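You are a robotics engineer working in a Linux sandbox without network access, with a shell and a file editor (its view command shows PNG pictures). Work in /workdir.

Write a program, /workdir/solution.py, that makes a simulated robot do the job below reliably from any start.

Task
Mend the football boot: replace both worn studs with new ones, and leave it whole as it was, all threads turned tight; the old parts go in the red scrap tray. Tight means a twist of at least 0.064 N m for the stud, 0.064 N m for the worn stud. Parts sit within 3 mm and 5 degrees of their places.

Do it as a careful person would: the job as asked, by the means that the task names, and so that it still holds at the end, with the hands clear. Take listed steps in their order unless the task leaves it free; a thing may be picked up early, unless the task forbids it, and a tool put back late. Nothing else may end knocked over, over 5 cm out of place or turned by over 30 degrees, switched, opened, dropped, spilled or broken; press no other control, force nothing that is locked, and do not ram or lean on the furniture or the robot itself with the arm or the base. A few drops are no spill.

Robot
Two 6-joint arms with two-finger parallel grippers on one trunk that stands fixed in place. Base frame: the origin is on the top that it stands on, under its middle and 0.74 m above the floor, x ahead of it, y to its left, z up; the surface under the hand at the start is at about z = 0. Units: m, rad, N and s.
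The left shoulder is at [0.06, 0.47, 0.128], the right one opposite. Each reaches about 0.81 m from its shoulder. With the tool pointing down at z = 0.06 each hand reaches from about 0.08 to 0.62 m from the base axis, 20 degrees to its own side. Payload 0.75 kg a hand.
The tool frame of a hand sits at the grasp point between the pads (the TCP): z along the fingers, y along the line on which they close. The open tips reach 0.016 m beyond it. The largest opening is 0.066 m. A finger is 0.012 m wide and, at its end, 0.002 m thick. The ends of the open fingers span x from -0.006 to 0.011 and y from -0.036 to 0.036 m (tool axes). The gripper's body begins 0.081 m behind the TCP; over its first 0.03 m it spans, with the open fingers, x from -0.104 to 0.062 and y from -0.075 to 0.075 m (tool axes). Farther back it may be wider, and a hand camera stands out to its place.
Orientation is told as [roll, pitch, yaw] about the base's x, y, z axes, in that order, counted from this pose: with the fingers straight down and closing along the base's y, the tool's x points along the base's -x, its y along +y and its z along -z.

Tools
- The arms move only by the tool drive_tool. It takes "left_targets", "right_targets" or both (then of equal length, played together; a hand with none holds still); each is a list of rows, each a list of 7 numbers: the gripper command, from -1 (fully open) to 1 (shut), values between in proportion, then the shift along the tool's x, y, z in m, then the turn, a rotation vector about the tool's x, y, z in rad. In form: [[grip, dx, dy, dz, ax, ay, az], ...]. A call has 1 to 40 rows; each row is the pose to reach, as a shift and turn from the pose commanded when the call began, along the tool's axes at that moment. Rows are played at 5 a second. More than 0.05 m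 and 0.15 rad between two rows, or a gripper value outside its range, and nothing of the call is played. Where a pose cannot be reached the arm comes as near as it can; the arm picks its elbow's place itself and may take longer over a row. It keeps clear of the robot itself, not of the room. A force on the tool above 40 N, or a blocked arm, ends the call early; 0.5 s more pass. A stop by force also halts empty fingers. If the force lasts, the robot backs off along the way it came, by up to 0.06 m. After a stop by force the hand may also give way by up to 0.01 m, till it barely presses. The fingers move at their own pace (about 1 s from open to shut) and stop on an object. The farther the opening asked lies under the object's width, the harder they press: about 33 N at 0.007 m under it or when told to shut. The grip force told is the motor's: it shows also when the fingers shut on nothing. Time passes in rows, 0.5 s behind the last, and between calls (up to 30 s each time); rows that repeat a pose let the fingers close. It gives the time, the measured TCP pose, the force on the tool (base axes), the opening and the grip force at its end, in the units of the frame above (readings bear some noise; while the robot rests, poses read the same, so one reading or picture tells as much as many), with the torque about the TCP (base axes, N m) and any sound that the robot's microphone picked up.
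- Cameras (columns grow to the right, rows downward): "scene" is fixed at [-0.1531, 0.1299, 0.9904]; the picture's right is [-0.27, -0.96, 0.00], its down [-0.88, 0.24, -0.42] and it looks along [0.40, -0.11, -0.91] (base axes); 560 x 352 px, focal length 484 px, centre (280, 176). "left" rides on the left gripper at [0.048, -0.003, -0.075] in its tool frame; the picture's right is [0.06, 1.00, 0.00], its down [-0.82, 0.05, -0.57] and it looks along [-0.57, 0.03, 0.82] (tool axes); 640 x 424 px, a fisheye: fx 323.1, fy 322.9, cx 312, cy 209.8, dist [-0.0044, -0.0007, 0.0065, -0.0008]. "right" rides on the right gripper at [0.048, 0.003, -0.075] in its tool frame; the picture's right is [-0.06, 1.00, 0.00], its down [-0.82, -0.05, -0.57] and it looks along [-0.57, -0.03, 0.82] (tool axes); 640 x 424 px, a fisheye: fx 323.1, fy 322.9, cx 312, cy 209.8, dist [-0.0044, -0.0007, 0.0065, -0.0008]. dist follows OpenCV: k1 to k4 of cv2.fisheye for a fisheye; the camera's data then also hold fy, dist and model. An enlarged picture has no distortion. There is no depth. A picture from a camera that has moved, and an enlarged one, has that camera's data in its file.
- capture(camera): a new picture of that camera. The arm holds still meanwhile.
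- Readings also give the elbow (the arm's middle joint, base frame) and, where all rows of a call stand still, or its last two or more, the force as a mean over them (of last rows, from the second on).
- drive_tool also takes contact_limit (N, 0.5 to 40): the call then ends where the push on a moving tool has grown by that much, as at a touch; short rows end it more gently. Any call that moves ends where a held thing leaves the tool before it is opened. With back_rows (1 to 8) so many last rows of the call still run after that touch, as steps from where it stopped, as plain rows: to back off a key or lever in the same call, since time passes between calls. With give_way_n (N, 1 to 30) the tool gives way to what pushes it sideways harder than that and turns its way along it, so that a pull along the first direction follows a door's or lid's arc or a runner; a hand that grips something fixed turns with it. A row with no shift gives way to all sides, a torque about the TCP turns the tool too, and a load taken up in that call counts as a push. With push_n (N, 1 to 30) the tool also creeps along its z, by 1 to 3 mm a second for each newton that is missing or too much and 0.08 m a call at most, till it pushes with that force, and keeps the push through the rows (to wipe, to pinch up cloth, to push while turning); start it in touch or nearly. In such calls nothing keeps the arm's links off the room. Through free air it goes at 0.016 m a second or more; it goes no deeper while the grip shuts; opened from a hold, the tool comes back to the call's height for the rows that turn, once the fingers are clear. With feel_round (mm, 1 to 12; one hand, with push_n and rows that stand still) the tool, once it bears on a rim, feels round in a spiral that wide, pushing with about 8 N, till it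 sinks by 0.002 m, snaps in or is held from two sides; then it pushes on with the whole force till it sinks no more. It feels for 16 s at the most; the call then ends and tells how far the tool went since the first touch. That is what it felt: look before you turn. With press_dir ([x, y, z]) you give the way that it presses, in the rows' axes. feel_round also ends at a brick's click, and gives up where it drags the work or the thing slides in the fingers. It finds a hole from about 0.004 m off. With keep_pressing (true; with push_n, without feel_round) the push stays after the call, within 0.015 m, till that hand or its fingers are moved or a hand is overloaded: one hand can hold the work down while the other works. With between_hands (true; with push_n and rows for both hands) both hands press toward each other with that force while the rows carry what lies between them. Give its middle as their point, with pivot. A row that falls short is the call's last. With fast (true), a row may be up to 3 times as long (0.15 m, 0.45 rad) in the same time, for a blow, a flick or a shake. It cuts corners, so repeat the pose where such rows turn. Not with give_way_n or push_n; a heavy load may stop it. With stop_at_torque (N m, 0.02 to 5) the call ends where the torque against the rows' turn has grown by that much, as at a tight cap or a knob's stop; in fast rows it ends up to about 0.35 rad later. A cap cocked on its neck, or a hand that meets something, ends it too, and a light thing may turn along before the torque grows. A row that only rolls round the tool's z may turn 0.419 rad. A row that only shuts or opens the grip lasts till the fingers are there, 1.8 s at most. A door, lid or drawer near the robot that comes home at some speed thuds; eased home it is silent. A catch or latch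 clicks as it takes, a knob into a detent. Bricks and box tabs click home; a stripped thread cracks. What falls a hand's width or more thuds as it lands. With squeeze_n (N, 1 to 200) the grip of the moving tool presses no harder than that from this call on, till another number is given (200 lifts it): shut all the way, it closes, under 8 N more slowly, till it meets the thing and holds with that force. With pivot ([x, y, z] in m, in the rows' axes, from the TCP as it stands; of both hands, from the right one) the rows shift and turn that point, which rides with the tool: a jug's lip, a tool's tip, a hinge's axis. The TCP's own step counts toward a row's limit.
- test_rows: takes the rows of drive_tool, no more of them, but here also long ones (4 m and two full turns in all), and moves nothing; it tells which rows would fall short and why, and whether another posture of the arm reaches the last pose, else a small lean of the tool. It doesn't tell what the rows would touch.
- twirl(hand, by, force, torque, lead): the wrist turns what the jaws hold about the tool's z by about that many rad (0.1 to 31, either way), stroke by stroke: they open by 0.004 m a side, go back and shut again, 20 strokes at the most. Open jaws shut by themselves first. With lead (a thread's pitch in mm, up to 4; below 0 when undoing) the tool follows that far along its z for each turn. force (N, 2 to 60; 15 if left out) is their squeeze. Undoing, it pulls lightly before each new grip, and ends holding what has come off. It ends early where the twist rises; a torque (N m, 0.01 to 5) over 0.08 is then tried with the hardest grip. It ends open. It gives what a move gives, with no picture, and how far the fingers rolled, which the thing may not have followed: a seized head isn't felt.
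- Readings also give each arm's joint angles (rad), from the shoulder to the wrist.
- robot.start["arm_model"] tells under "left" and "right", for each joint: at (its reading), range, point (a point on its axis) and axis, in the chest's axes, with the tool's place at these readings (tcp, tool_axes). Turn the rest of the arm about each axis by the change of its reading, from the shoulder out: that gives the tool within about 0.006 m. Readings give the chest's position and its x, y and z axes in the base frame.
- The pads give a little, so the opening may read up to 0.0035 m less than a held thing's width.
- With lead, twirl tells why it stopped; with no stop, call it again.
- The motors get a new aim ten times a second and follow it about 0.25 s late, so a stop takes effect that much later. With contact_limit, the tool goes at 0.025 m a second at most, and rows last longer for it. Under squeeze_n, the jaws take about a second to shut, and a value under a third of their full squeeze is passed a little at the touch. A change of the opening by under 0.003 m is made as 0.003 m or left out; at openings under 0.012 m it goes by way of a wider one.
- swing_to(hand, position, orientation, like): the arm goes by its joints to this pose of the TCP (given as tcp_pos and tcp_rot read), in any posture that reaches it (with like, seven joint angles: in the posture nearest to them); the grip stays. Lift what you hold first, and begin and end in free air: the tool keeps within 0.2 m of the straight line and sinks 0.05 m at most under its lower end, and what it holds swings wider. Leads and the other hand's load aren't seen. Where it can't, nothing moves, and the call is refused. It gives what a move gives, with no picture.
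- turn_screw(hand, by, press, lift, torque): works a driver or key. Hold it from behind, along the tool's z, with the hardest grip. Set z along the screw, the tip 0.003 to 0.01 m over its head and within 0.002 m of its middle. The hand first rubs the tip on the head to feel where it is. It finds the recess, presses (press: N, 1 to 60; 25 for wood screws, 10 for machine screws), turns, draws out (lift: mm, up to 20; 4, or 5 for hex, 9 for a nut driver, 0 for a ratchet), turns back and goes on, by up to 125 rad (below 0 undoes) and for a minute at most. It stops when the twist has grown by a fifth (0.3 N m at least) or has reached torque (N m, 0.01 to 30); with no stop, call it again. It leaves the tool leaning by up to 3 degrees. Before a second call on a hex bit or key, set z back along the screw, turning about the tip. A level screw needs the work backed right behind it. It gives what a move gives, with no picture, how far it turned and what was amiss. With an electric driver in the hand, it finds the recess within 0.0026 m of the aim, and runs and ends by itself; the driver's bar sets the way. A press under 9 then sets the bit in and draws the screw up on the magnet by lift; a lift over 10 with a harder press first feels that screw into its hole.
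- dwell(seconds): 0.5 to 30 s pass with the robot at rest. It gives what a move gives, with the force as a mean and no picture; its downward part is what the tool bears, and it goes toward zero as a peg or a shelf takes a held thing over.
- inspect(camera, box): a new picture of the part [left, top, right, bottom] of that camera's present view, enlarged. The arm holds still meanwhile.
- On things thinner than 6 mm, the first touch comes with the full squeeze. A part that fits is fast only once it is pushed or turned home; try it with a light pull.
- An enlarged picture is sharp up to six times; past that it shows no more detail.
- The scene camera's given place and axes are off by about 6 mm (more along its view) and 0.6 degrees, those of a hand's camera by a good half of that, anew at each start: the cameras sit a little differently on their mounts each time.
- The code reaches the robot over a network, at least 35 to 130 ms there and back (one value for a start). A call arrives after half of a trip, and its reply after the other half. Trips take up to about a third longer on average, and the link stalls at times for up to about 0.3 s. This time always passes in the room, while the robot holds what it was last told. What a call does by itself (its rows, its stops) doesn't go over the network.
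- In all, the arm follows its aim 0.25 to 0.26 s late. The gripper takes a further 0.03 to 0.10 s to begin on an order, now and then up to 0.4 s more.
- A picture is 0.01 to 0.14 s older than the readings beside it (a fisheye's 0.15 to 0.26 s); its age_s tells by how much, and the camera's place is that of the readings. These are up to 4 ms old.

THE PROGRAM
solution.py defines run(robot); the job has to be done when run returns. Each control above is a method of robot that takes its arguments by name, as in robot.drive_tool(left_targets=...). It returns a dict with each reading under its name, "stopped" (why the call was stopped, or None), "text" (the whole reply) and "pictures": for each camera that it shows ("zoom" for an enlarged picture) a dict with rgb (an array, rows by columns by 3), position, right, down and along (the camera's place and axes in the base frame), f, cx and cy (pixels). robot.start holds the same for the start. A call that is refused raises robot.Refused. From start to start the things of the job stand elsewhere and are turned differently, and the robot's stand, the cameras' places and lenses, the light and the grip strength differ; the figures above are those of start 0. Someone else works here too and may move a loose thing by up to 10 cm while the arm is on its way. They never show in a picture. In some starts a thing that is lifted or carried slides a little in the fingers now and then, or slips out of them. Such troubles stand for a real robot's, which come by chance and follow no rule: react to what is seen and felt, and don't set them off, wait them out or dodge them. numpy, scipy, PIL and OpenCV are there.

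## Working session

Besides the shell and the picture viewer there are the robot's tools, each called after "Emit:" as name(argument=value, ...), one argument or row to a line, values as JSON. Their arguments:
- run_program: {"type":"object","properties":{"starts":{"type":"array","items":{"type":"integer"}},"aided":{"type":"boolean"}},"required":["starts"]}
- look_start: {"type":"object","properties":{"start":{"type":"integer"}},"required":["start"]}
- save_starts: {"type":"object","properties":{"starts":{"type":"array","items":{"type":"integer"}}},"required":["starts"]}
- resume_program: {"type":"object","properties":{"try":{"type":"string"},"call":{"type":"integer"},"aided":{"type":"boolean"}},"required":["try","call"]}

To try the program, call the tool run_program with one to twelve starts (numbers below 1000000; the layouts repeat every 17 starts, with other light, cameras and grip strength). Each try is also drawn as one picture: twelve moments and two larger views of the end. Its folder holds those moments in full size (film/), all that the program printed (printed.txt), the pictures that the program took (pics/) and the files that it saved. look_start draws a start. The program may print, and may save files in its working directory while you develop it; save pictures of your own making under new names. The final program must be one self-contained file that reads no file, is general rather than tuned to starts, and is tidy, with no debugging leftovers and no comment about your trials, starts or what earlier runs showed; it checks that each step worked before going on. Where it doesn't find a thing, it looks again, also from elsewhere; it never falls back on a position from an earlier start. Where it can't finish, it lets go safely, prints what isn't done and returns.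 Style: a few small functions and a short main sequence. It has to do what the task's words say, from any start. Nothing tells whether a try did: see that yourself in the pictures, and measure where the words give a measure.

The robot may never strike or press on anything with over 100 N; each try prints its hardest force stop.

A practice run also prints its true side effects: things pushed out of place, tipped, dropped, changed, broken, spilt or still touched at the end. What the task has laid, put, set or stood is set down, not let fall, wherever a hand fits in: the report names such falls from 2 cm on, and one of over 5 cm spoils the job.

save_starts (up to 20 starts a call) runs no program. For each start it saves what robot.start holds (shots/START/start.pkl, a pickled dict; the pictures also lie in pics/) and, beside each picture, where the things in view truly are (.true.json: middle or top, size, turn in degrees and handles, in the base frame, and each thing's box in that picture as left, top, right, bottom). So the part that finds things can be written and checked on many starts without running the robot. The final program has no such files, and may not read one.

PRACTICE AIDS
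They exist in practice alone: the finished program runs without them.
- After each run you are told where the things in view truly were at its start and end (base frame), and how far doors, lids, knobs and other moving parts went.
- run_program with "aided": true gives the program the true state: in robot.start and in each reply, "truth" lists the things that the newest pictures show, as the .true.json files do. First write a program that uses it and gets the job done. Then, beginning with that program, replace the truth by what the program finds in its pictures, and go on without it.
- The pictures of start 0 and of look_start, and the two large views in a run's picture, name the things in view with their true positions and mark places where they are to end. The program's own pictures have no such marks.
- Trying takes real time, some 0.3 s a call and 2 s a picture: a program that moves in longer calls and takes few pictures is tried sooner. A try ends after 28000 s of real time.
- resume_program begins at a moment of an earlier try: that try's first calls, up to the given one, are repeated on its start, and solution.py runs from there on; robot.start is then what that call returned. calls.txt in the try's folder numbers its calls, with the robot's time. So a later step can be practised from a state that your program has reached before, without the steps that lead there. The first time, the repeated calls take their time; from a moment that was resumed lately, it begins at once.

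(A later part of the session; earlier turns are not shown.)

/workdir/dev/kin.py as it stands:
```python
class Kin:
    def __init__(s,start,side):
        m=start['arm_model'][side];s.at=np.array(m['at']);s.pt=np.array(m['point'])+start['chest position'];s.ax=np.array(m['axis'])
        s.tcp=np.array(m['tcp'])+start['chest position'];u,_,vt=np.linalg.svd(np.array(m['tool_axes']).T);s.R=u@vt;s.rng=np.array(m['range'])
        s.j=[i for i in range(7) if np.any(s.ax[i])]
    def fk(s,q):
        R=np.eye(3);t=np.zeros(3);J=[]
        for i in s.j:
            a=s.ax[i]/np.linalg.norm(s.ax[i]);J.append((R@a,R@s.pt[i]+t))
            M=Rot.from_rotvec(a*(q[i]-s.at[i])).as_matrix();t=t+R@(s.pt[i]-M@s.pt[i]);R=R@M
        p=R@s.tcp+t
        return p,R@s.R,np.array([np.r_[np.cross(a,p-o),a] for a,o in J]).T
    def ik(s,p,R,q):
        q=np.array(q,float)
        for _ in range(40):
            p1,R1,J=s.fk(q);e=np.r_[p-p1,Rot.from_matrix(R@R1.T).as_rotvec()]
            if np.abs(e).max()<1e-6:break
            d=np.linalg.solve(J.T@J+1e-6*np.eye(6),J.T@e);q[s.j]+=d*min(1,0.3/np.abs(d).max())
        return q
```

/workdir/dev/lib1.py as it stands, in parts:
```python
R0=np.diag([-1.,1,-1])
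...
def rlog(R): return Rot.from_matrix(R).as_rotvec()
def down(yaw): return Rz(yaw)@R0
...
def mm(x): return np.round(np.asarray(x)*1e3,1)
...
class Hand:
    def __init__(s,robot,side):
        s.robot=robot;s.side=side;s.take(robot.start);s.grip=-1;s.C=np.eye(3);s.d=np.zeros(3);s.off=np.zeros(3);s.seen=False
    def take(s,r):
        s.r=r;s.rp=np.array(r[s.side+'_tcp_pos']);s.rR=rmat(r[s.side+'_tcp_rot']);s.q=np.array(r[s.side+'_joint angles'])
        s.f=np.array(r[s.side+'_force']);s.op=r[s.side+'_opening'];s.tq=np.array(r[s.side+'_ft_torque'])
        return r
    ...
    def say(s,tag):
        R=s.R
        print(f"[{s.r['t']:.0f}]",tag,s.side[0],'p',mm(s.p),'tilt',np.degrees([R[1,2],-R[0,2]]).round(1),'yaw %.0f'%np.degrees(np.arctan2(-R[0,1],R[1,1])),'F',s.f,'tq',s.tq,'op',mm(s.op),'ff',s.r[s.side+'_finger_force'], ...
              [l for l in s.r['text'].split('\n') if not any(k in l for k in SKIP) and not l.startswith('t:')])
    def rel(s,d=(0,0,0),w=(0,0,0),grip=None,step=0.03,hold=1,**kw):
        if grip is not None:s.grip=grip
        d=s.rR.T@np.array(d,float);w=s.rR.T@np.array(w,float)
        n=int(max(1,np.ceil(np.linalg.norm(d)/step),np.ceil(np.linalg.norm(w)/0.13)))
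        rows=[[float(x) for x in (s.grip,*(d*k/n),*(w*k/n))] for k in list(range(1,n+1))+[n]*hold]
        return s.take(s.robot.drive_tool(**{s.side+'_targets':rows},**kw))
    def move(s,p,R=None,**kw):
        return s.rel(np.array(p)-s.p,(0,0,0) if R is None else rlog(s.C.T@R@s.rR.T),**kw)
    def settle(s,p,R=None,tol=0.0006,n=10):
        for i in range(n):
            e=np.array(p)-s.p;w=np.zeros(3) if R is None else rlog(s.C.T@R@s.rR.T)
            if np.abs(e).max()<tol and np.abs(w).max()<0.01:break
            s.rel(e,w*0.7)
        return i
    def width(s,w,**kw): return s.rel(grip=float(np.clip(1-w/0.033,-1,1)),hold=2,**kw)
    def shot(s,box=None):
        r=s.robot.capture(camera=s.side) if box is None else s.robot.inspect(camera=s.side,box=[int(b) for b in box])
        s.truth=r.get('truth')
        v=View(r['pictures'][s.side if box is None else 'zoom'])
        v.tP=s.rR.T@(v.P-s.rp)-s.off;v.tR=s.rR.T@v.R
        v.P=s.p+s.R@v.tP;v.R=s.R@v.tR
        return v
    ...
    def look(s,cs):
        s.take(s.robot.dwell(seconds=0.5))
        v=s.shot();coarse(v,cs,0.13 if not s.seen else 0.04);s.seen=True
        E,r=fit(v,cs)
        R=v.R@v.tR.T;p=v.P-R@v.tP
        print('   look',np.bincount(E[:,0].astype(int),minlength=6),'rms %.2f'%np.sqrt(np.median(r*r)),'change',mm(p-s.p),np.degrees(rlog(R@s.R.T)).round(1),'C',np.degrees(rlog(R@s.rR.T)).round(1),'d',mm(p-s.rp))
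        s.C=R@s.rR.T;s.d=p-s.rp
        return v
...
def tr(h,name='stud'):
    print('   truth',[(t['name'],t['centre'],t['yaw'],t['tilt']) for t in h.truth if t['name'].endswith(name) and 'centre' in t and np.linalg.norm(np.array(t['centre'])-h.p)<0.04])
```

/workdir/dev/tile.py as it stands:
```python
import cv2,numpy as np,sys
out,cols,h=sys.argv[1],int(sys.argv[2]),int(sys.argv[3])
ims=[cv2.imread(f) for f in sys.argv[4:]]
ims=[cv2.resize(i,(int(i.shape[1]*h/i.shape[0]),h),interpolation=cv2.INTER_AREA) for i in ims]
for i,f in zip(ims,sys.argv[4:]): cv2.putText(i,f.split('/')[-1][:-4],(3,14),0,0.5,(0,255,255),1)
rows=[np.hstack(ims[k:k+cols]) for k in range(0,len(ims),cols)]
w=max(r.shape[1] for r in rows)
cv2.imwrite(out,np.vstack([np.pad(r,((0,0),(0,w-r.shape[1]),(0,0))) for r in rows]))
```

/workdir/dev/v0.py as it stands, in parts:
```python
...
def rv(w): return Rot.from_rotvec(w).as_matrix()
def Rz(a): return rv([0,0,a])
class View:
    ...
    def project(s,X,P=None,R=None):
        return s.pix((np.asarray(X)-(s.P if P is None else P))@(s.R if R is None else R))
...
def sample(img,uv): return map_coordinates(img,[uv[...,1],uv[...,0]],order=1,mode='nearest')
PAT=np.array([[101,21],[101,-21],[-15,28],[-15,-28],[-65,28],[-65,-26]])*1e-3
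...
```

View /workdir/dev/t.png

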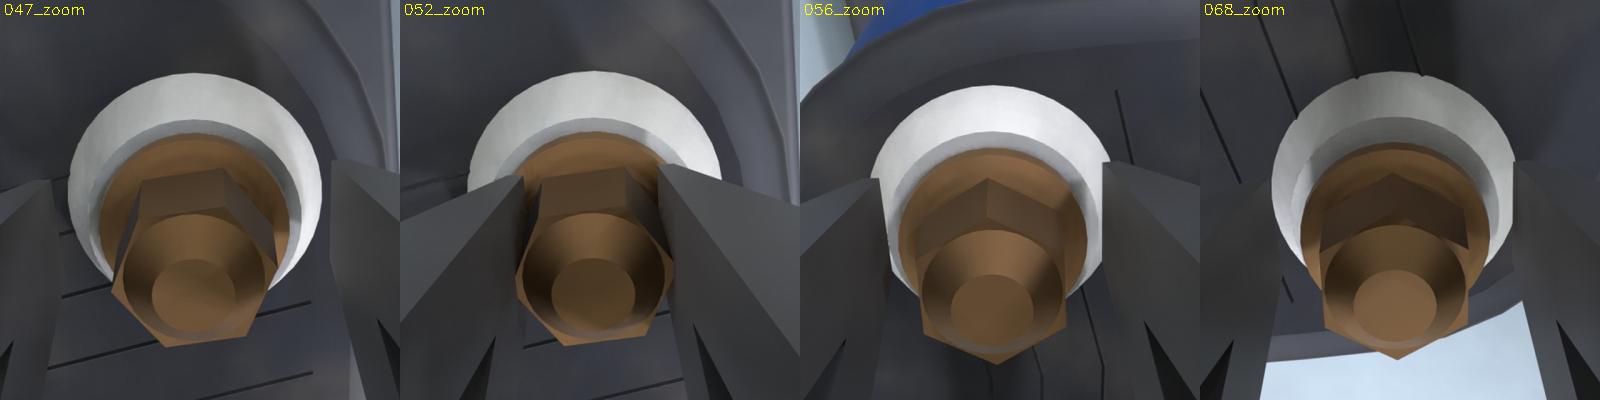

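Emit:
resume_program(
  try="runs/006_start0",
  call=54,
  aided=true,
)

```text
start 0: the program ran to its end; ended at 291 s after 24 calls; force stops 0; side effects: fb worn0 is still touched; picture: runs/007_start0/film.png
truly, at the start (base frame, m): football boot middle [0.199, -0.017, 0.074], turned -52.0 degrees; stud middle [0.292, -0.234, 0.037], turned -74.0 degrees; stud middle [0.277, -0.083, 0.154], turned -52.0 degrees; stud middle [0.167, -0.022, 0.154], turned -52.0 degrees; stud middle [0.305, -0.282, 0.037], turned -74.0 degrees; stud middle [0.138, 0.019, 0.154], turned -52.0 degrees; stud middle [0.181, 0.052, 0.154], turned -52.0 degrees; worn stud middle [0.244, -0.109, 0.152], turned -52.0 degrees; worn stud middle [0.212, 0.013, 0.152], turned -52.0 degrees; red scrap tray top [0.323, 0.265, 0.004], turned -69.0 degrees; stud block middle [0.298, -0.258, 0.015], turned -74.0 degrees; red scrap tray middle [0.323, 0.265, 0.013], turned -69.0 degrees
truly, at the end (base frame, m): football boot middle [0.198, -0.017, 0.074], turned -52.0 degrees; stud middle [0.292, -0.234, 0.037], turned -74.0 degrees; stud middle [0.277, -0.084, 0.154], turned -52.0 degrees; stud middle [0.167, -0.022, 0.154], turned -52.0 degrees; stud middle [0.305, -0.282, 0.037], turned -74.0 degrees; stud middle [0.138, 0.019, 0.154], turned -52.0 degrees; stud middle [0.181, 0.052, 0.154], turned -52.0 degrees; worn stud middle [0.255, -0.111, 0.18], turned -91.0 degrees; worn stud middle [0.211, 0.012, 0.152], turned -52.0 degrees; red scrap tray top [0.323, 0.265, 0.004], turned -69.0 degrees; stud block middle [0.298, -0.258, 0.015], turned -74.0 degrees; red scrap tray middle [0.323, 0.265, 0.013], turned -69.0 degrees
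, 0.37, 0.04]', 'fingers rolled: -2.094', 'strokes: 2']
   truth [('worn stud', [0.244, -0.11, 0.156], 173.0, 0)]
[235] twirl r p [ 247.2 -109.   170.4] tilt [-0.1  0.2] yaw -151 F [-0.6 -0.4  0.6] tq [ 0.04 -0.01 -0.01] op 22.9 ff 0.0  ['left_mean force: [-0.15, -0.07, -0.2]', 'right_mean force: [0.21, 0.29, -0.06]', 'fingers rolled: -2.094', 'strokes: 2']
   truth [('worn stud', [0.244, -0.11, 0.156], -88.0, 0)]
[252] twirl r p [ 243.6 -111.3  170.8] tilt [-0.5  0.4] yaw -150 F [-0.4  0.4 -0.4] tq [ 0.   -0.06 -0.03] op 20.1 ff 0.0  ['left_mean force: [-0.09, -0.05, 0.08]', 'right_mean force: [0.15, 0.0, -0.36]', 'fingers rolled: -2.094', 'strokes: 2']
   truth [('worn stud', [0.244, -0.11, 0.157], 30.0, 0)]
[270] twirl r p [ 246.8 -109.3  171.2] tilt [-0.2  0. ] yaw -151 F [-0.7 -0.4 -0.4] tq [ 0.03 -0.05  0.  ] op 20.1 ff 0.0  ['left_mean force: [-0.04, -0.06, -0.02]', 'right_mean force: [0.03, -0.09, -0.4]', 'fingers rolled: -2.094', 'strokes: 2']
   truth [('worn stud', [0.244, -0.11, 0.157], 149.0, 0)]
[288] twirl r p [ 244.  -111.1  173.8] tilt [-0.7  0.3] yaw -151 F [0.3 1.1 0.7] tq [-0.06  0.09 -0.03] op 20.1 ff 0.1  ['left_mean force: [-0.04, 0.03, 0.27]', 'right_mean force: [0.16, 0.37, 0.29]', 'fingers rolled: -2.094', 'strokes: 2']
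   truth [('worn stud', [0.244, -0.11, 0.157], -89.0, 0)]
t: 288.0
left_tcp_pos: [0.2994, 0.3812, 0.2684]
left_tcp_rot: [-0.014, 0.002, 0.0]
left_force: [0.1, 0.2, -0.2]
left_mean force: [-0.04, 0.03, 0.27]
left_ft_torque: [-0.02, 0.01, -0.02]
left_opening: 0.066
left_finger_force: 0.1
left_joint angles: [0.344, -0.337, 0.0, 1.784, 0.014, 1.693, 0.346]
left_elbow: [0.02, 0.4841, 0.4309]
right_tcp_pos: [0.2509, -0.1164, 0.1736]
right_tcp_rot: [0.079, -0.021, -2.562]
right_force: [0.3, 1.1, 0.7]
right_mean force: [0.16, 0.37, 0.29]
right_ft_torque: [-0.06, 0.09, -0.03]
right_opening: 0.0201
right_finger_force: 0.1
right_joint angles: [1.105, 0.192, 0.0, 1.508, -0.058, 1.497, -2.611]
right_elbow: [0.112, -0.3669, 0.411]
chest position: [0.0001, -0.0001, 0.128]
chest axes: [[1.0, 0.0, 0.0], [0.0, 1.0, 0.0], [0.0, 0.0, 1.0]]
fingers rolled: -2.094
strokes: 2
[289] lift r p [ 243.5 -111.6  181.9] tilt [-1.1  0.5] yaw -151 F [-0.2 -0.7 -1.7] tq [ 0.08 -0.01  0.03] op 12.4 ff 11.6  []
   truth [('worn stud', [0.244, -0.11, 0.163], -90.0, 1)]
[290] lift r p [ 254.9 -112.4  198.6] tilt [-0.4  0.3] yaw -151 F [-1.3 -2.2 -2.5] tq [ 0.06 -0.03  0.01] op 12.4 ff 12.0  []
   truth [('worn stud', [0.255, -0.111, 0.18], -91.0, 1)]
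```

```bash
cd /workdir; P=runs/007_start0/pics; Z=($(ls $P/*zoom.png)); R=($(ls $P/*right.png)); python3 dev/tile.py dev/t.png 4 400 ${Z[-3]} ${Z[-2]} ${Z[-1]} ${R[-1]}; tail -8 runs/007_start0/calls.txt; head -c 900 runs/007_start0/printed.txt
```

```text
71 288.2 s capture
72 288.2 s inspect
73 289.4 s drive_tool
74 289.4 s capture
75 289.5 s inspect
76 290.5 s drive_tool
77 290.6 s capture
78 290.6 s inspect
[199] twirl r p [ 245.8 -109.9  169.7] tilt [-0.   0.1] yaw -150 F [-0.6 -0.9 -1.2] tq [ 0.06 -0.07  0.02] op 22.6 ff 0.2  ['left_mean force: [-0.14, -0.08, 0.05]', 'right_mean force: [-0.63, -1.2, -0.85]', 'fingers rolled: -2.094', 'strokes: 2']
   truth [('worn stud', [0.244, -0.11, 0.156], 56.0, 0)]
[217] twirl r p [ 244.4 -110.8  170.3] tilt [-0.2  0.3] yaw -150 F [-0.4  0.  -0.1] tq [ 0.01 -0.04 -0.02] op 22.6 ff 0.2  ['left_mean force: [-0.06, -0.22, 0.12]', 'right_mean force: [0.17, 0.37, 0.04]', 'fingers rolled: -2.094', 'strokes: 2']
   truth [('worn stud', [0.244, -0.11, 0.156], 173.0, 0)]
[235] twirl r p [ 247.2 -109.   170.4] tilt [-0.1  0.2] yaw -151 F [-0.6 -0.4  0.6] tq [ 0.04 -0.01 -0.01] op 22.9 ff 0.0  ['left_mean force: [-0.15, -0.07, -0.2]', 'right_mean force: [0.21, 0.29, -0.06]', 'fingers rolled: -2.094', 'strokes: 2']
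   truth [('worn stud', [0.244, -0.11, 0.156], 
```

View /workdir/dev/t.png

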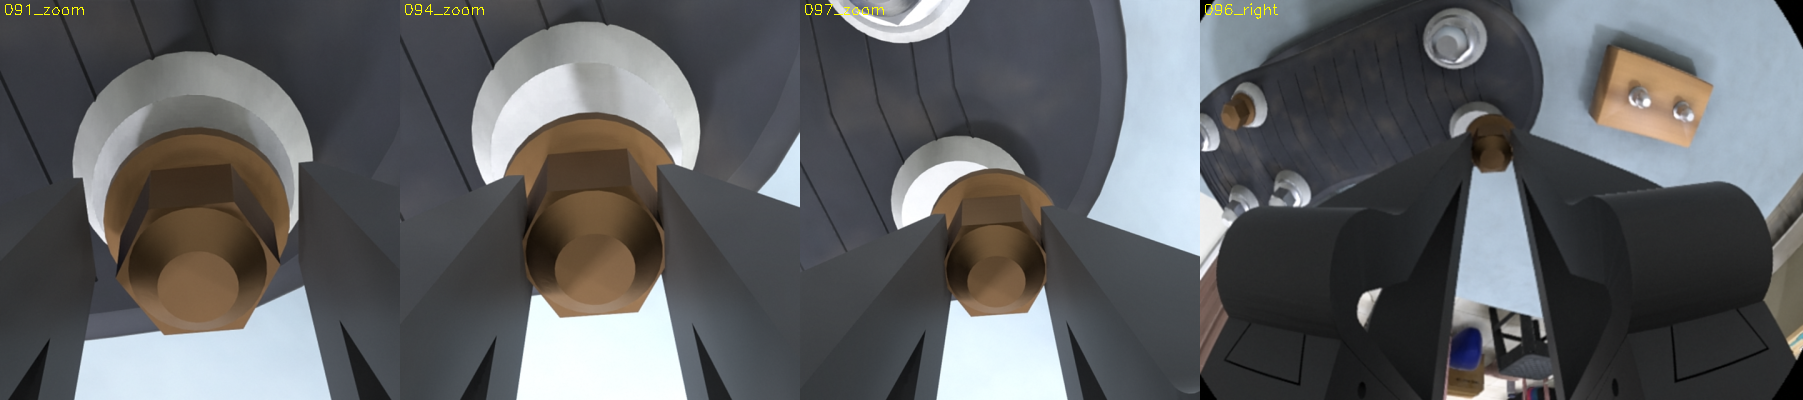

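```bash
cd /workdir
cat > dev/v1.py <<'E'
def woodness(rgb):
    f=cv2.GaussianBlur(rgb.astype(np.float32),(0,0),0.8)
    return 255*(f[...,0]-f[...,2])/(f.sum(2)+30)
def find_edges(v,img,X,T,out,span,step_min,ratio=None):
    """X points, T tangents, out outward dirs (3D); img is high inside."""
    H,W=img.shape
    p=v.project(X);t=v.project(X+1e-4*T)-p;t/=np.linalg.norm(t,axis=1,keepdims=True)+1e-12
    nn=np.stack([t[:,1],-t[:,0]],1);nn*=np.sign(((v.project(X+1e-4*out)-p)*nn).sum(1))[:,None]
    ok=(p[:,0]>span+3)&(p[:,0]<W-span-4)&(p[:,1]>span+3)&(p[:,1]<H-span-4)&((X-v.P)@v.R[:,2]>0.02)
    s=np.arange(-span-3,span+3.01,0.5)
    prof=sample(img,p[:,None]+s[None,:,None]*nn[:,None])
    gr=prof[:,5:-7]-prof[:,7:-5];sc=gr*(prof[:,:-12]-prof[:,12:]>step_min)
    if ratio: sc=sc*(prof[:,12:]<ratio*prof[:,:-12])
    k=sc.argmax(1);j=np.arange(len(k));ok&=(sc[j,k]>0)&(k>0)&(k<sc.shape[1]-1);k=np.clip(k,1,sc.shape[1]-2)
    y0,y1,y2=gr[j,k-1],gr[j,k],gr[j,k+1];o=np.clip(0.5*(y0-y2)/np.minimum(y0-2*y1+y2,-1e-9),-1,1)
    return ok,p+(s[k+6]+0.5*o)[:,None]*nn,nn
def block_outline(eye,rho=0.002,size=(0.11,0.07,0.03)):
    h=np.array(size)/2-rho;c=np.array([0,0,size[2]/2]);e=eye-c;X=[];T=[];O=[]
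    I=np.eye(3)
    for a in range(3):
        b,d=(a+1)%3,(a+2)%3
        for sb in (1,-1):
            for sd in (1,-1):
                if (sb*e[b]>h[b])==(sd*e[d]>h[d]): continue
                n=np.cross(I[a],e-sb*h[b]*I[b]-sd*h[d]*I[d]);n/=np.linalg.norm(n);n*=np.sign(n[b]*sb+n[d]*sd)
                for u in np.arange(-h[a]+0.002,h[a]-0.001,0.002):
                    X.append(c+u*I[a]+sb*h[b]*I[b]+sd*h[d]*I[d]+rho*n);T.append(I[a]);O.append(n)
    return np.array(X),np.array(T),np.array(O)
def circle(c,r,n=60):
    a=np.arange(n)*2*np.pi/n;O=np.stack([np.cos(a),np.sin(a),0*a],1)
    return np.array(c)+r*O,np.stack([-O[:,1],O[:,0],0*a],1),O
def fit_block(v,o,yaw,rho=0.002,zf=0.032,spans=((30,6),(15,3),(8,1.5),(4,0.7),(3,0.4)),dbg=None):
    img=woodness(v.rgb);M=Rz(yaw);o=np.array([o[0],o[1],0]);P0,R0_=v.P.copy(),v.R.copy()
    dark=cv2.dilate((cv2.GaussianBlur(v.rgb.max(2),(0,0),1)<60).astype(np.uint8),np.ones((5,5))).astype(np.float32)
    for span,sc in spans:
        X,T,O=block_outline(M.T@(v.P-o),rho);X,T,O=X@M.T+o,T@M.T,O@M.T
        ok,q,nn=find_edges(v,img,X,T,O,span,25);ok&=sample(dark,q)<0.5
        G=[(X[ok],q[ok],nn[ok])]
        if span<=8:
            for sx in (-1,1):
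                c=o+M@[sx*0.025,0,zf];X,T,O=circle(c,0.009);e=v.P-c;e/=np.linalg.norm(e)
                ok,q,nn=find_edges(v,-img,X,T,O,span,25);ok&=(O@e>-0.15*e[2]**4)&(sample(dark,q)<0.5)
                G.append((X[ok],q[ok],nn[ok]))
        X,q,nn=[np.concatenate(g) for g in zip(*G)]
        def f(x):
            R=rv(x[3:])@v.R;P=v.P+x[:3]
            return np.r_[((v.project(X,P,R)-q)*nn).sum(1),(P-P0)/0.05*sc,Rot.from_matrix(R@R0_.T).as_rotvec()/0.3*sc]
        r=least_squares(f,np.zeros(6),loss='cauchy',f_scale=sc,x_scale=[1e-3]*3+[1e-2]*3)
        v.P=v.P+r.x[:3];v.R=rv(r.x[3:])@v.R
    if dbg is not None:
        im=cv2.resize(v.rgb[...,::-1],None,fx=2,fy=2)
        for a,e in zip(q,r.fun): cv2.circle(im,tuple(np.int32(a*2+1)),1,(0,255,0) if abs(e)<0.5 else (0,0,255),-1)
        dbg.append(im)
    return [len(g[0]) for g in G],r.fun[:-6]
E
cat > dev/t3.py <<'E'
exec(open('dev/v0.py').read());exec(open('dev/v1.py').read())
D=pickle.load(open('runs/003_start0/data.pkl','rb'))
dbg=[]
for rho in (0.001,0.002,0.003,0.004):
  for n in (11,12,13):
    d=D[n];v=View(d['pic']);P0,R0=v.P.copy(),v.R.copy();tcp=np.array(d['read']['right_tcp_pos'])
    C=rv(np.radians([3.5,1.8,-4]));v.R=C@v.R;v.P=tcp+[-0.004,0.006,0]+C@(v.P-tcp)
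    c,r=fit_block(v,[0.2985,-0.258],np.radians(-74),rho,dbg=dbg if rho==0.002 else None);C=v.R@R0.T
    print(rho,n,c,'rms %.2f'%np.sqrt(np.median(r*r)),(np.abs(r)<0.5).mean().round(2),'rot',np.degrees(Rot.from_matrix(C).as_rotvec()).round(1),'dTCP',((v.P+C@(tcp-P0)-tcp)*1e3).round(1))
cv2.imwrite('dev/t.png',np.hstack([i[:540,180:900] for i in dbg[1:]]))
E
python3 dev/t3.py
```

```text
0.001 11 [198, 60, 41] rms 0.23 0.66 rot [ 2.4  4.5 -4.5] dTCP [12.1 11.3 -1.7]
0.001 12 [186, 44, 37] rms 0.41 0.57 rot [ 1.9  5.2 -5.3] dTCP [ 8.7 10.1  1.6]
0.001 13 [165, 38, 8] rms 0.24 0.76 rot [ 2.3  2.9 -5.7] dTCP [1.8 7.4 1.4]
0.002 11 [192, 60, 41] rms 0.29 0.63 rot [ 2.1  4.6 -4.6] dTCP [12.6 12.2 -3.2]
0.002 12 [180, 45, 38] rms 0.44 0.57 rot [ 1.8  5.3 -5.3] dTCP [ 9.2 10.3  0.5]
0.002 13 [160, 37, 8] rms 0.23 0.73 rot [ 1.9  3.3 -5.8] dTCP [2.6 7.8 0.3]
0.003 11 [186, 60, 41] rms 0.26 0.66 rot [ 2.   4.7 -4.6] dTCP [13.  12.4 -3.8]
0.003 12 [174, 45, 37] rms 0.37 0.58 rot [ 1.8  5.5 -5.4] dTCP [ 9.4 10.3 -0.2]
0.003 13 [155, 37, 8] rms 0.25 0.74 rot [ 2.   3.4 -5.8] dTCP [ 2.7  7.7 -0.5]
0.004 11 [180, 59, 41] rms 0.32 0.61 rot [ 1.9  4.9 -4.7] dTCP [13.6 12.8 -5.1]
0.004 12 [167, 45, 37] rms 0.34 0.66 rot [ 1.6  5.6 -5.3] dTCP [ 9.7 10.6 -1.1]
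0.004 13 [146, 38, 8] rms 0.22 0.76 rot [ 2.   3.9 -5.7] dTCP [ 3.3  7.6 -1.1]
```

View /workdir/dev/t.png

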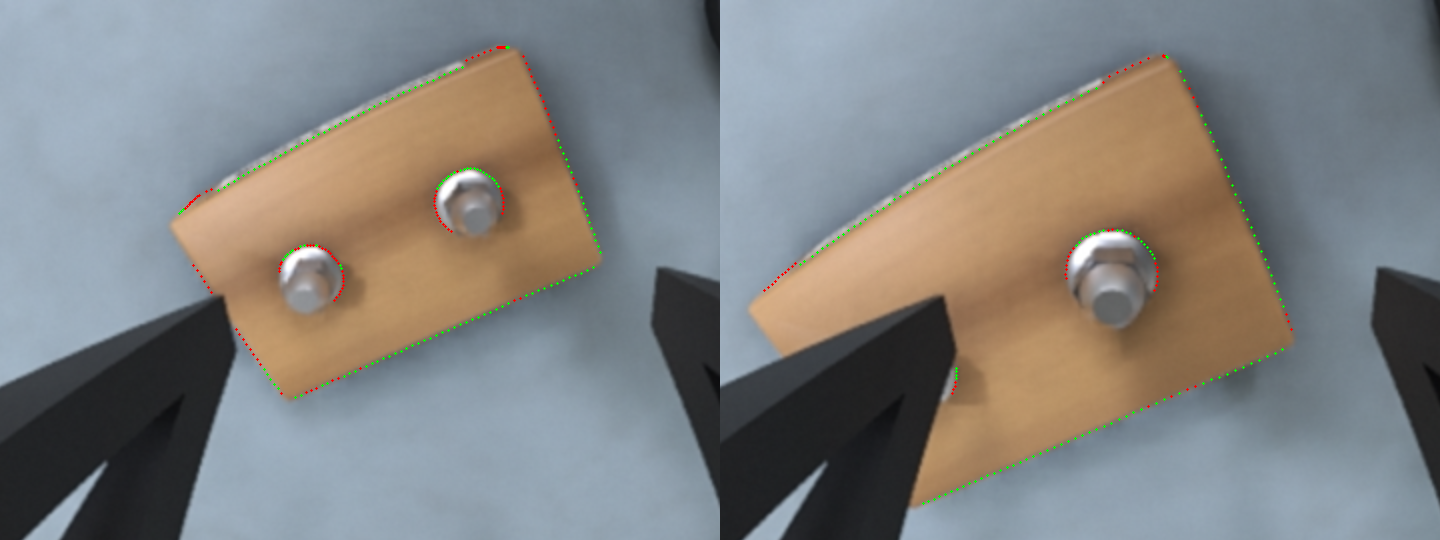

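```bash
cd /workdir; python3 - <<'E'
s=open('dev/v1.py').read()
s=s.replace("                    X.append(c+u","                    if a==0 and sd<0 and abs(u)<0.045: continue\n                    X.append(c+u")
open('dev/v1.py','w').write(s)
E
python3 dev/t3.py | sed -n 4,6p
cat >> dev/lib1.py <<'E'
def box_at(h,X,size=110):
    cam=View(dict(rgb=None,position=h.p+h.R@(np.array([0.048,0.003 if h.side=='right' else -0.003,-0.075])-h.off),right=h.R@[-0.06*(1 if h.side=='right' else -1),1,0],down=h.R@[-0.82,-0.05*(1 if h.side=='right' else -1),-0.57],along=h.R@[-0.57,-0.03*(1 if h.side=='right' else -1),0.82],f=323,cx=312,cy=210,dist=[0,0,0,0],model='fisheye'))
    u=cam.project(np.array(X));u=np.clip(u,size/2,[640-size/2,424-size/2]);return [u[0]-size/2,u[1]-size/2,u[0]+size/2,u[1]+size/2]
def look_block(s,o,yaw):
    s.take(s.robot.dwell(seconds=0.5))
    v=s.shot();c,r=fit_block(v,o,yaw)
    R=v.R@v.tR.T;p=v.P-R@v.tP
    print('   block',c,'rms %.2f'%np.sqrt(np.median(r*r)),'change',mm(p-s.p),np.degrees(rlog(R@s.R.T)).round(1),'C',np.degrees(rlog(R@s.rR.T)).round(1),'d',mm(p-s.rp))
    s.C=R@s.rR.T;s.d=p-s.rp
KEEP=[]
def keep(h,tag,box=None):
    v=h.shot(box);KEEP.append(dict(tag=tag,v=dict(v.__dict__),p=h.p,R=h.R,op=h.op,truth=h.truth));pickle.dump(KEEP,open('keep.pkl','wb'));return v
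E
cat > dev/e7.py <<'E'
def run(robot):
    A=Hand(robot,'right');A.off=np.array([4.24,-0.2,-2.27])*1e-3;A.C=rv(np.radians([3.8,1.6,-4.2]));A.d=np.array([-6.9,5.3,0.2])*1e-3;A.seen=True
    cs=PAT@Rz(np.radians(-52))[:2,:2].T+[0.199,-0.017]
    A.grip=1
    keep(A,'worn in hand',[257,95,367,205])
    A.move([*(cs[1]+[0.03,0.02]),0.2],down(-2.6));A.look(cs);keep(A,'socket',box_at(A,[*cs[1],0.148]))
    A.move([0.3,-0.2,0.22],down(-1.0));A.move([0.18,-0.3,0.2],down(0));A.move([0.18,-0.3,0.04]);A.rel([0,0,-0.03],contact_limit=4);A.say('table');A.rel(grip=-1,hold=2)
    A.rel([0,0,0.06]);keep(A,'lying');keep(A,'lying',box_at(A,[0.18,-0.3,0.01]));tr(A)
    o=np.array([0.2985,-0.258]);yaw=np.radians(-74);S=o+Rz(yaw)[:2,0]*-0.025
    A.move([*S,0.11],down(yaw+np.pi/2));look_block(A,o,yaw);keep(A,'new',box_at(A,[*S,0.04],80))
    A.move([*S,0.085],down(yaw));look_block(A,o,yaw);keep(A,'new',box_at(A,[*S,0.04],100))
    A.settle([*S,0.075],down(yaw+np.pi/3));look_block(A,o,yaw);keep(A,'new',box_at(A,[*S,0.04],100))
    A.width(0.03);A.settle([*S,0.066],down(yaw+np.pi/3));keep(A,'new',box_at(A,[*S,0.04],110))
    A.move([*S,0.052]);A.settle([*S,0.049],down(yaw+np.pi/3));keep(A,'new',box_at(A,[*S,0.04],110));A.say('down')
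    A.rel(grip=1,hold=3,squeeze_n=20);A.say('shut');keep(A,'held',[257,95,367,205])
    for k in range(3):
        A.rel([0,0,0.005],contact_limit=8);A.say('lift');keep(A,'held',[257,95,367,205]);tr(A)
E
cat dev/v0.py dev/v1.py dev/lib1.py dev/e7.py > solution.py
```

```text
0.002 11 [147, 51, 40] rms 0.32 0.64 rot [ 2.1  3.5 -4.6] dTCP [ 9.3 12.5 -3.5]
0.002 12 [141, 42, 36] rms 0.26 0.74 rot [ 3.   2.9 -5.1] dTCP [ 5.   8.4 -1.2]
0.002 13 [118, 37, 7] rms 0.22 0.78 rot [ 2.9  2.1 -5.6] dTCP [ 1.5  7.  -0.4]
```

Emit:
resume_program(
  try="runs/007_start0",
  call=76,
  aided=true,
)

```text
start 0: the program ran to its end; ended at 341 s after 66 calls; force stops 0; side effects: fb worn0 does not stay where it was left; picture: runs/008_start0/film.png
truly, at the start (base frame, m): football boot middle [0.199, -0.017, 0.074], turned -52.0 degrees; stud middle [0.292, -0.234, 0.037], turned -74.0 degrees; stud middle [0.277, -0.083, 0.154], turned -52.0 degrees; stud middle [0.167, -0.022, 0.154], turned -52.0 degrees; stud middle [0.305, -0.282, 0.037], turned -74.0 degrees; stud middle [0.138, 0.019, 0.154], turned -52.0 degrees; stud middle [0.181, 0.052, 0.154], turned -52.0 degrees; worn stud middle [0.244, -0.109, 0.152], turned -52.0 degrees; worn stud middle [0.212, 0.013, 0.152], turned -52.0 degrees; red scrap tray top [0.323, 0.265, 0.004], turned -69.0 degrees; stud block middle [0.298, -0.258, 0.015], turned -74.0 degrees; red scrap tray middle [0.323, 0.265, 0.013], turned -69.0 degrees
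truly, at the end (base frame, m): football boot middle [0.198, -0.017, 0.074], turned -52.0 degrees; stud middle [0.292, -0.234, 0.037], turned -74.0 degrees; stud middle [0.277, -0.084, 0.154], turned -52.0 degrees; stud middle [0.167, -0.022, 0.154], turned -52.0 degrees; stud middle [0.305, -0.282, 0.037], turned -74.0 degrees; stud middle [0.138, 0.019, 0.154], turned -52.0 degrees; stud middle [0.181, 0.052, 0.154], turned -52.0 degrees; worn stud middle [0.252, -0.314, -0.009], turned -71.0 degrees; worn stud middle [0.211, 0.012, 0.152], turned -52.0 degrees; red scrap tray top [0.323, 0.265, 0.004], turned -69.0 degrees; stud block middle [0.298, -0.258, 0.015], turned -74.0 degrees; red scrap tray middle [0.323, 0.265, 0.013], turned -69.0 degrees
   look [54 16 42  0 40  0] rms 0.10 change [ 1.3  0.6 -0.3] [ 0.3 -0.5  0.6] C [ 4.1  1.1 -3.6] d [-5.6  5.9 -0.1]
[299] table r p [ 181.9 -298.5   26.2] tilt [ 0.4 -1. ] yaw -129 F [ 0.4  1.1 -1.1] tq [ 0.06 -0.04  0.  ] op 12.1 ff 14.5 stopped in row 2 (right hand): the force on the tool changed by as much as was asked; the commanded pose now lies on the row's line, as far along as the tool got ["stopped in row 2 (right hand): the force on the tool changed by as much as was asked; the commanded pose now lies on the row's line, as far along as the tool got"]
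   truth []
   block [1, 0, 0] rms 0.00 change [ 0.1 -0.2  0.1] [-0. -0. -0.] C [ 4.   1.1 -3.6] d [-5.6  5.7 -0. ]
   block [12, 0, 0] rms 0.05 change [-1.1 -0.8  1.4] [-0.9  0.5  0. ] C [ 3.1  1.6 -3.6] d [-6.6  4.9  1.4]
   block [24, 0, 0] rms 0.04 change [-3.9  7.4 -2.9] [-1.1 -1.4 -2.4] C [ 2.   0.1 -6. ] d [-10.6  12.4  -1.6]
[336] down r p [ 178.7 -269.    76.9] tilt [-4.5 -6.5] yaw -122 F [-0.8  0.   0.7] tq [-0.1   0.03 -0.03] op 29.8 ff 0.0  ['right hand out of reach, approached as far as the arm can: row 1 (row 1: joint 6 at its end (1 is at the shoulder); short by 0.011 m and 0.122 rad)']
[338] shut r p [ 178.6 -268.8   76.4] tilt [-4.6 -6.6] yaw -122 F [-0.7  0.1  0.6] tq [-0.08 -0.02  0.02] op 0.0 ff 25.8  ['left_mean force: [-0.13, 0.07, -0.02]', 'right_mean force: [-0.16, -0.54, -0.01]']
[339] lift r p [ 178.2 -269.5   77.4] tilt [-4.9 -6.2] yaw -122 F [ 0.4  0.7 -1.3] tq [ 0.07 -0.06  0.  ] op 0.0 ff 25.6  []
   truth []
[340] lift r p [ 178.3 -269.4   83. ] tilt [-5.  -6.2] yaw -122 F [ 1.2 -0.9 -1.4] tq [ 0.06 -0.07  0.  ] op 0.0 ff 26.1  []
   truth []
[341] lift r p [ 178.5 -268.8   88.1] tilt [-5.  -6.2] yaw -122 F [-0.2  0.5 -1.7] tq [ 0.07 -0.03  0.04] op 0.0 ff 25.7  []
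   truth []
```

```bash
cd /workdir; P=runs/008_start0/pics; Z=($(ls $P/*zoom.png)); R=($(ls $P/*right.png)); python3 dev/tile.py dev/t.png 4 400 ${Z[1]} ${Z[2]} ${R[2]} ${R[3]}; ls runs/008_start0/film
```

```text
00_149s.png
01_182s.png
02_199s.png
03_217s.png
04_235s.png
05_252s.png
06_270s.png
07_288s.png
08_304s.png
09_320s.png
10_338s.png
11_341s.png
```

View /workdir/dev/t.png

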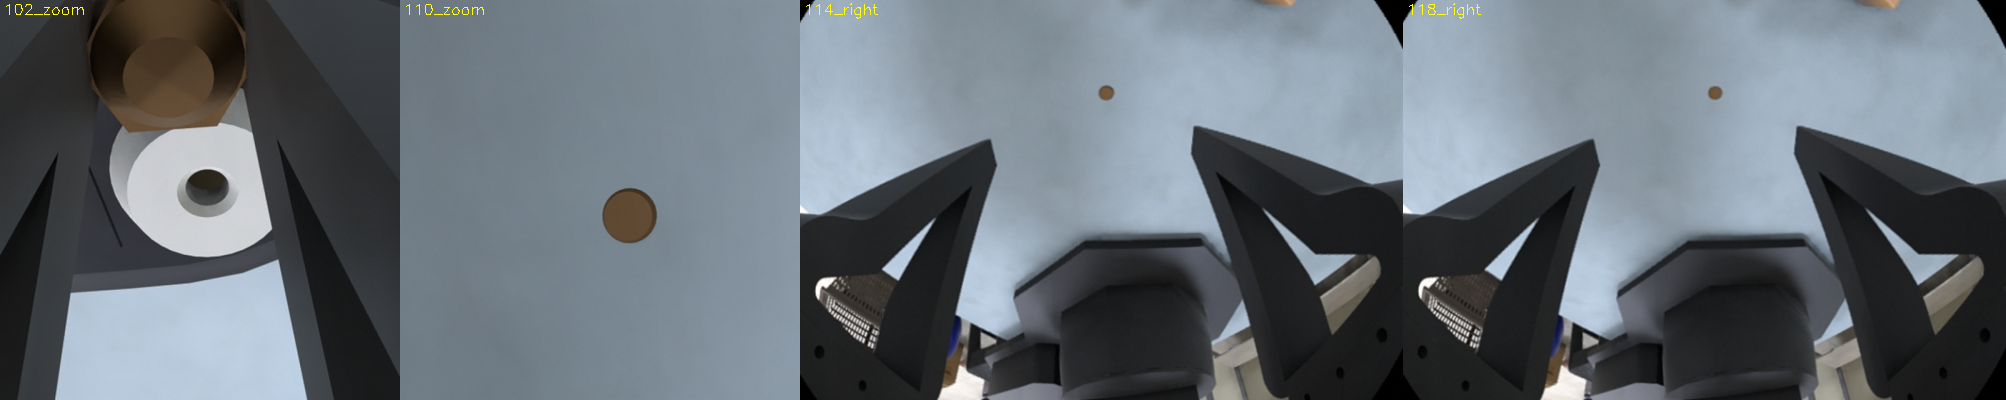

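View /workdir/runs/008_start0/film.png

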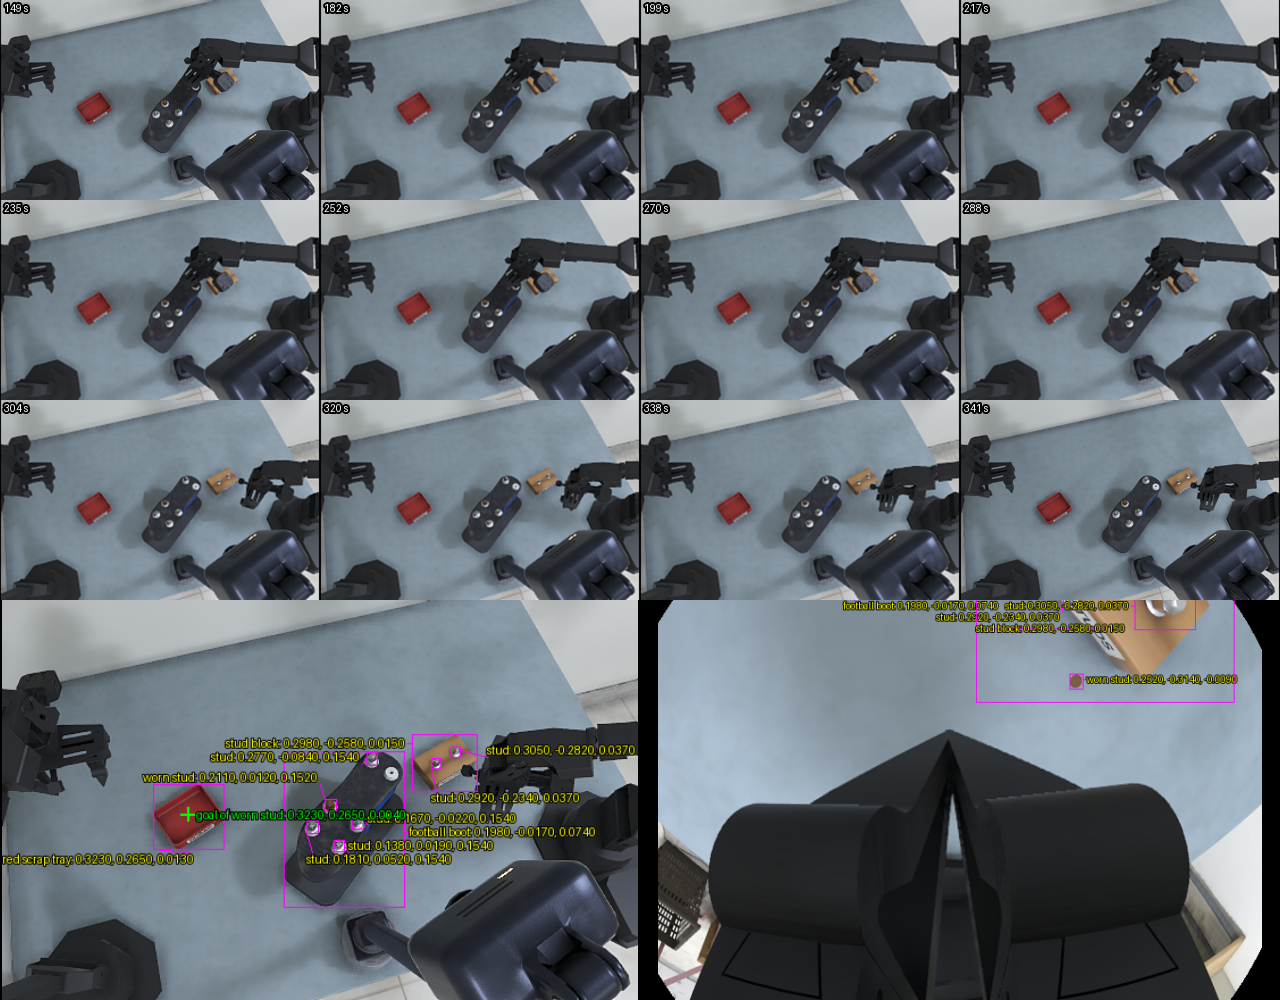

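```bash
cd /workdir
python3 - <<'E'
s=open('dev/lib1.py').read()
s=s.replace("s.seen=False\n","s.seen=False;s.K=Kin(MODEL,side)\n",1)
s=s.replace("    def settle(s,","""    def plan(s,p,R):
        rp=np.array(p)-s.d;rR=s.C.T@R
        sh=s.K.pt[1];sg=-s.K.ax[0][2]
        q=np.array([-sg*np.arctan2(rp[1]-sh[1],rp[0]-sh[0]),0.3,0,1.2,0,1.6,0])
        _,R1,_=s.K.fk(q);x=R1.T@rR[:,0];sz=np.sign(s.K.ax[6]@s.K.R[:,2]);q[6]=sz*np.arctan2(x[1],x[0])
        q=s.K.ik(rp,rR,q);q[6]=(q[6]+np.pi)%(2*np.pi)-np.pi
        return q
    def travel(s,p,R,step=0.035,**kw):
        q1=s.plan(p,R);q0=s.K.ik(s.rp,s.rR,s.q);d=np.array(p)-s.p
        n=int(max(1,np.ceil(np.linalg.norm(d)/step),np.ceil(np.abs(q1-q0).sum()/0.14)))
        Rs=[s.K.fk(q0+(q1-q0)*k/n)[1] for k in range(n+1)]
        n=int(max(1,np.ceil(np.linalg.norm(d)/step),np.ceil(n*max(np.linalg.norm(rlog(a.T@b)) for a,b in zip(Rs,Rs[1:]))/0.135)))
        Rs=[s.K.fk(q0+(q1-q0)*k/n)[1] for k in range(n+1)]
        for a in range(0,n,20):
            ks=list(range(a+1,min(a+20,n)+1));ks+=[ks[-1]]
            rows=[[float(x) for x in (s.grip,*(Rs[a].T@d*(k-a)/n),*rlog(Rs[a].T@Rs[k]))] for k in ks]
            r=s.take(s.robot.drive_tool(**{s.side+'_targets':rows},**kw))
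            if r['stopped'] or 'out of reach' in r['text']: s.say('TRAVEL TROUBLE');break
    def settle(s,""")
open('dev/lib1.py','w').write(s)
import pickle
d=pickle.load(open('shots/0/start.pkl','rb'))
open('dev/model.py','w').write('MODEL='+repr({'arm_model':d['arm_model'],'chest position':d['chest position']})+'\n')
E
cat > dev/mk.sh <<'E'
cat dev/v0.py dev/v1.py dev/kin.py dev/model.py dev/lib1.py "$@" > solution.py; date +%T
E
cat > dev/e7.py <<'E'
def run(robot):
    A=Hand(robot,'right');A.off=np.array([4.24,-0.2,-2.27])*1e-3;A.C=rv(np.radians([3.8,1.6,-4.2]));A.d=np.array([-6.9,5.3,0.2])*1e-3;A.seen=True
    cs=PAT@Rz(np.radians(-52))[:2,:2].T+[0.199,-0.017]
    A.grip=1
    A.travel([0.3,-0.15,0.24],down(-1.0));A.travel([0.2,-0.33,0.2],down(0));A.travel([0.2,-0.33,0.035],down(0));A.say('table');A.rel(grip=-1,hold=2)
    A.rel([0,0,0.06]);keep(A,'lying');tr(A,'worn stud')
    o=np.array([0.2985,-0.258]);yaw=np.radians(-74);S=o+Rz(yaw)[:2,0]*-0.025
    A.travel([*S,0.11],down(yaw+np.pi/2));look_block(A,o,yaw);keep(A,'new',box_at(A,[*S,0.04],80))
    A.travel([*S,0.085],down(yaw));look_block(A,o,yaw);keep(A,'new',box_at(A,[*S,0.04],100))
    A.travel([*S,0.08],down(yaw+np.pi/6))
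    A.settle([*S,0.075],down(yaw+np.pi/6));look_block(A,o,yaw);keep(A,'new',box_at(A,[*S,0.04],100))
    A.width(0.03);A.settle([*S,0.066],down(yaw+np.pi/6));keep(A,'new',box_at(A,[*S,0.04],110))
    A.move([*S,0.052]);A.settle([*S,0.049],down(yaw+np.pi/6));keep(A,'new',box_at(A,[*S,0.04],110));A.say('down')
    A.rel(grip=1,hold=3,squeeze_n=20);A.say('shut');keep(A,'held',[257,95,367,205])
    for k in range(3):
        A.rel([0,0,0.005],contact_limit=8);A.say('lift');keep(A,'held',[257,95,367,205]);tr(A)
E
sh dev/mk.sh dev/e7.py
```

```text
03:55:58
```

Emit:
resume_program(
  try="runs/007_start0",
  call=76,
  aided=true,
)

```text
start 0: the program ran to its end; ended at 340 s after 45 calls; force stops 0; side effects: fb stud0 is still touched; picture: runs/009_start0/film.png
truly, at the start (base frame, m): football boot middle [0.199, -0.017, 0.074], turned -52.0 degrees; stud middle [0.292, -0.234, 0.037], turned -74.0 degrees; stud middle [0.277, -0.083, 0.154], turned -52.0 degrees; stud middle [0.167, -0.022, 0.154], turned -52.0 degrees; stud middle [0.305, -0.282, 0.037], turned -74.0 degrees; stud middle [0.138, 0.019, 0.154], turned -52.0 degrees; stud middle [0.181, 0.052, 0.154], turned -52.0 degrees; worn stud middle [0.244, -0.109, 0.152], turned -52.0 degrees; worn stud middle [0.212, 0.013, 0.152], turned -52.0 degrees; red scrap tray top [0.323, 0.265, 0.004], turned -69.0 degrees; stud block middle [0.298, -0.258, 0.015], turned -74.0 degrees; red scrap tray middle [0.323, 0.265, 0.013], turned -69.0 degrees
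truly, at the end (base frame, m): football boot middle [0.198, -0.017, 0.074], turned -52.0 degrees; stud middle [0.287, -0.239, 0.043], turned -74.0 degrees; stud middle [0.277, -0.084, 0.154], turned -52.0 degrees; stud middle [0.167, -0.022, 0.154], turned -52.0 degrees; stud middle [0.303, -0.286, 0.037], turned -71.0 degrees; stud middle [0.138, 0.019, 0.154], turned -52.0 degrees; stud middle [0.181, 0.052, 0.154], turned -52.0 degrees; worn stud middle [0.165, -0.27, -0.009], turned 61.0 degrees; worn stud middle [0.211, 0.012, 0.152], turned -52.0 degrees; red scrap tray top [0.323, 0.265, 0.004], turned -69.0 degrees; stud block middle [0.295, -0.262, 0.015], turned -71.0 degrees; red scrap tray middle [0.323, 0.265, 0.013], turned -69.0 degrees
[303] table r p [ 199.4 -331.    39.4] tilt [-0.  -0.1] yaw 0 F [ 0.2 -0.3  1.3] tq [-0.02  0.05 -0.04] op 12.1 ff 16.6  []
   truth []
   block [136, 40, 35] rms 0.22 change [ 4.6  1.9 -0.5] [-0.5  0.8 -0.9] C [ 3.3  2.4 -5.2] d [-2.3  7.2 -0.3]
   block [179, 37, 32] rms 0.26 change [-3.3 -0.8 -0.4] [ 0.2 -2.6 -0.1] C [ 3.7 -0.2 -5.2] d [-5.6  6.4 -0.7]
   block [161, 37, 32] rms 0.41 change [2.9 1.  0.8] [-0.5  2.6 -0.2] C [ 3.1  2.3 -5.4] d [-2.7  7.4  0.1]
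[335] down r p [ 291.6 -233.4   48.5] tilt [ 0.3 -0.3] yaw -44 F [0.9 0.4 0.7] tq [-0.07  0.06  0.02] op 29.8 ff 0.0  []
[337] shut r p [ 291.8 -233.2   48.9] tilt [ 0.3 -0.4] yaw -44 F [ 0.3 -1.   4.1] tq [ 0.02 -0.03 -0.01] op 13.9 ff 18.7  ['left_mean force: [0.0, -0.05, -0.01]', 'right_mean force: [-0.34, -0.36, 5.08]']
[338] lift r p [ 289.7 -235.6   49.1] tilt [-0.3  0.3] yaw -44 F [-0.8 -0.6 -1. ] tq [ 0.07 -0.07 -0.01] op 13.9 ff 17.9  []
   truth [('stud', [0.288, -0.238, 0.037], -74.0, 1)]
[339] lift r p [ 288.5 -237.2   50. ] tilt [-0.8  0.7] yaw -44 F [ 0.2 -0.2 -1.4] tq [ 0.06 -0.06  0.02] op 13.9 ff 18.3  []
   truth [('stud', [0.287, -0.239, 0.038], -74.0, 1)]
[340] lift r p [ 289.1 -236.5   54.8] tilt [-0.9  0.8] yaw -44 F [ 0.7  0.8 -1.4] tq [ 0.07 -0.06  0.01] op 13.9 ff 18.8  []
   truth [('stud', [0.287, -0.239, 0.043], -74.0, 1)]
```

```bash
cd /workdir; P=runs/009_start0/pics; Z=($(ls $P/*zoom.png)); R=($(ls $P/*right.png)); python3 dev/tile.py dev/t.png 4 400 ${Z[@]:0:6} ${Z[-1]} ${R[1]}
```

```text
(no output)
```

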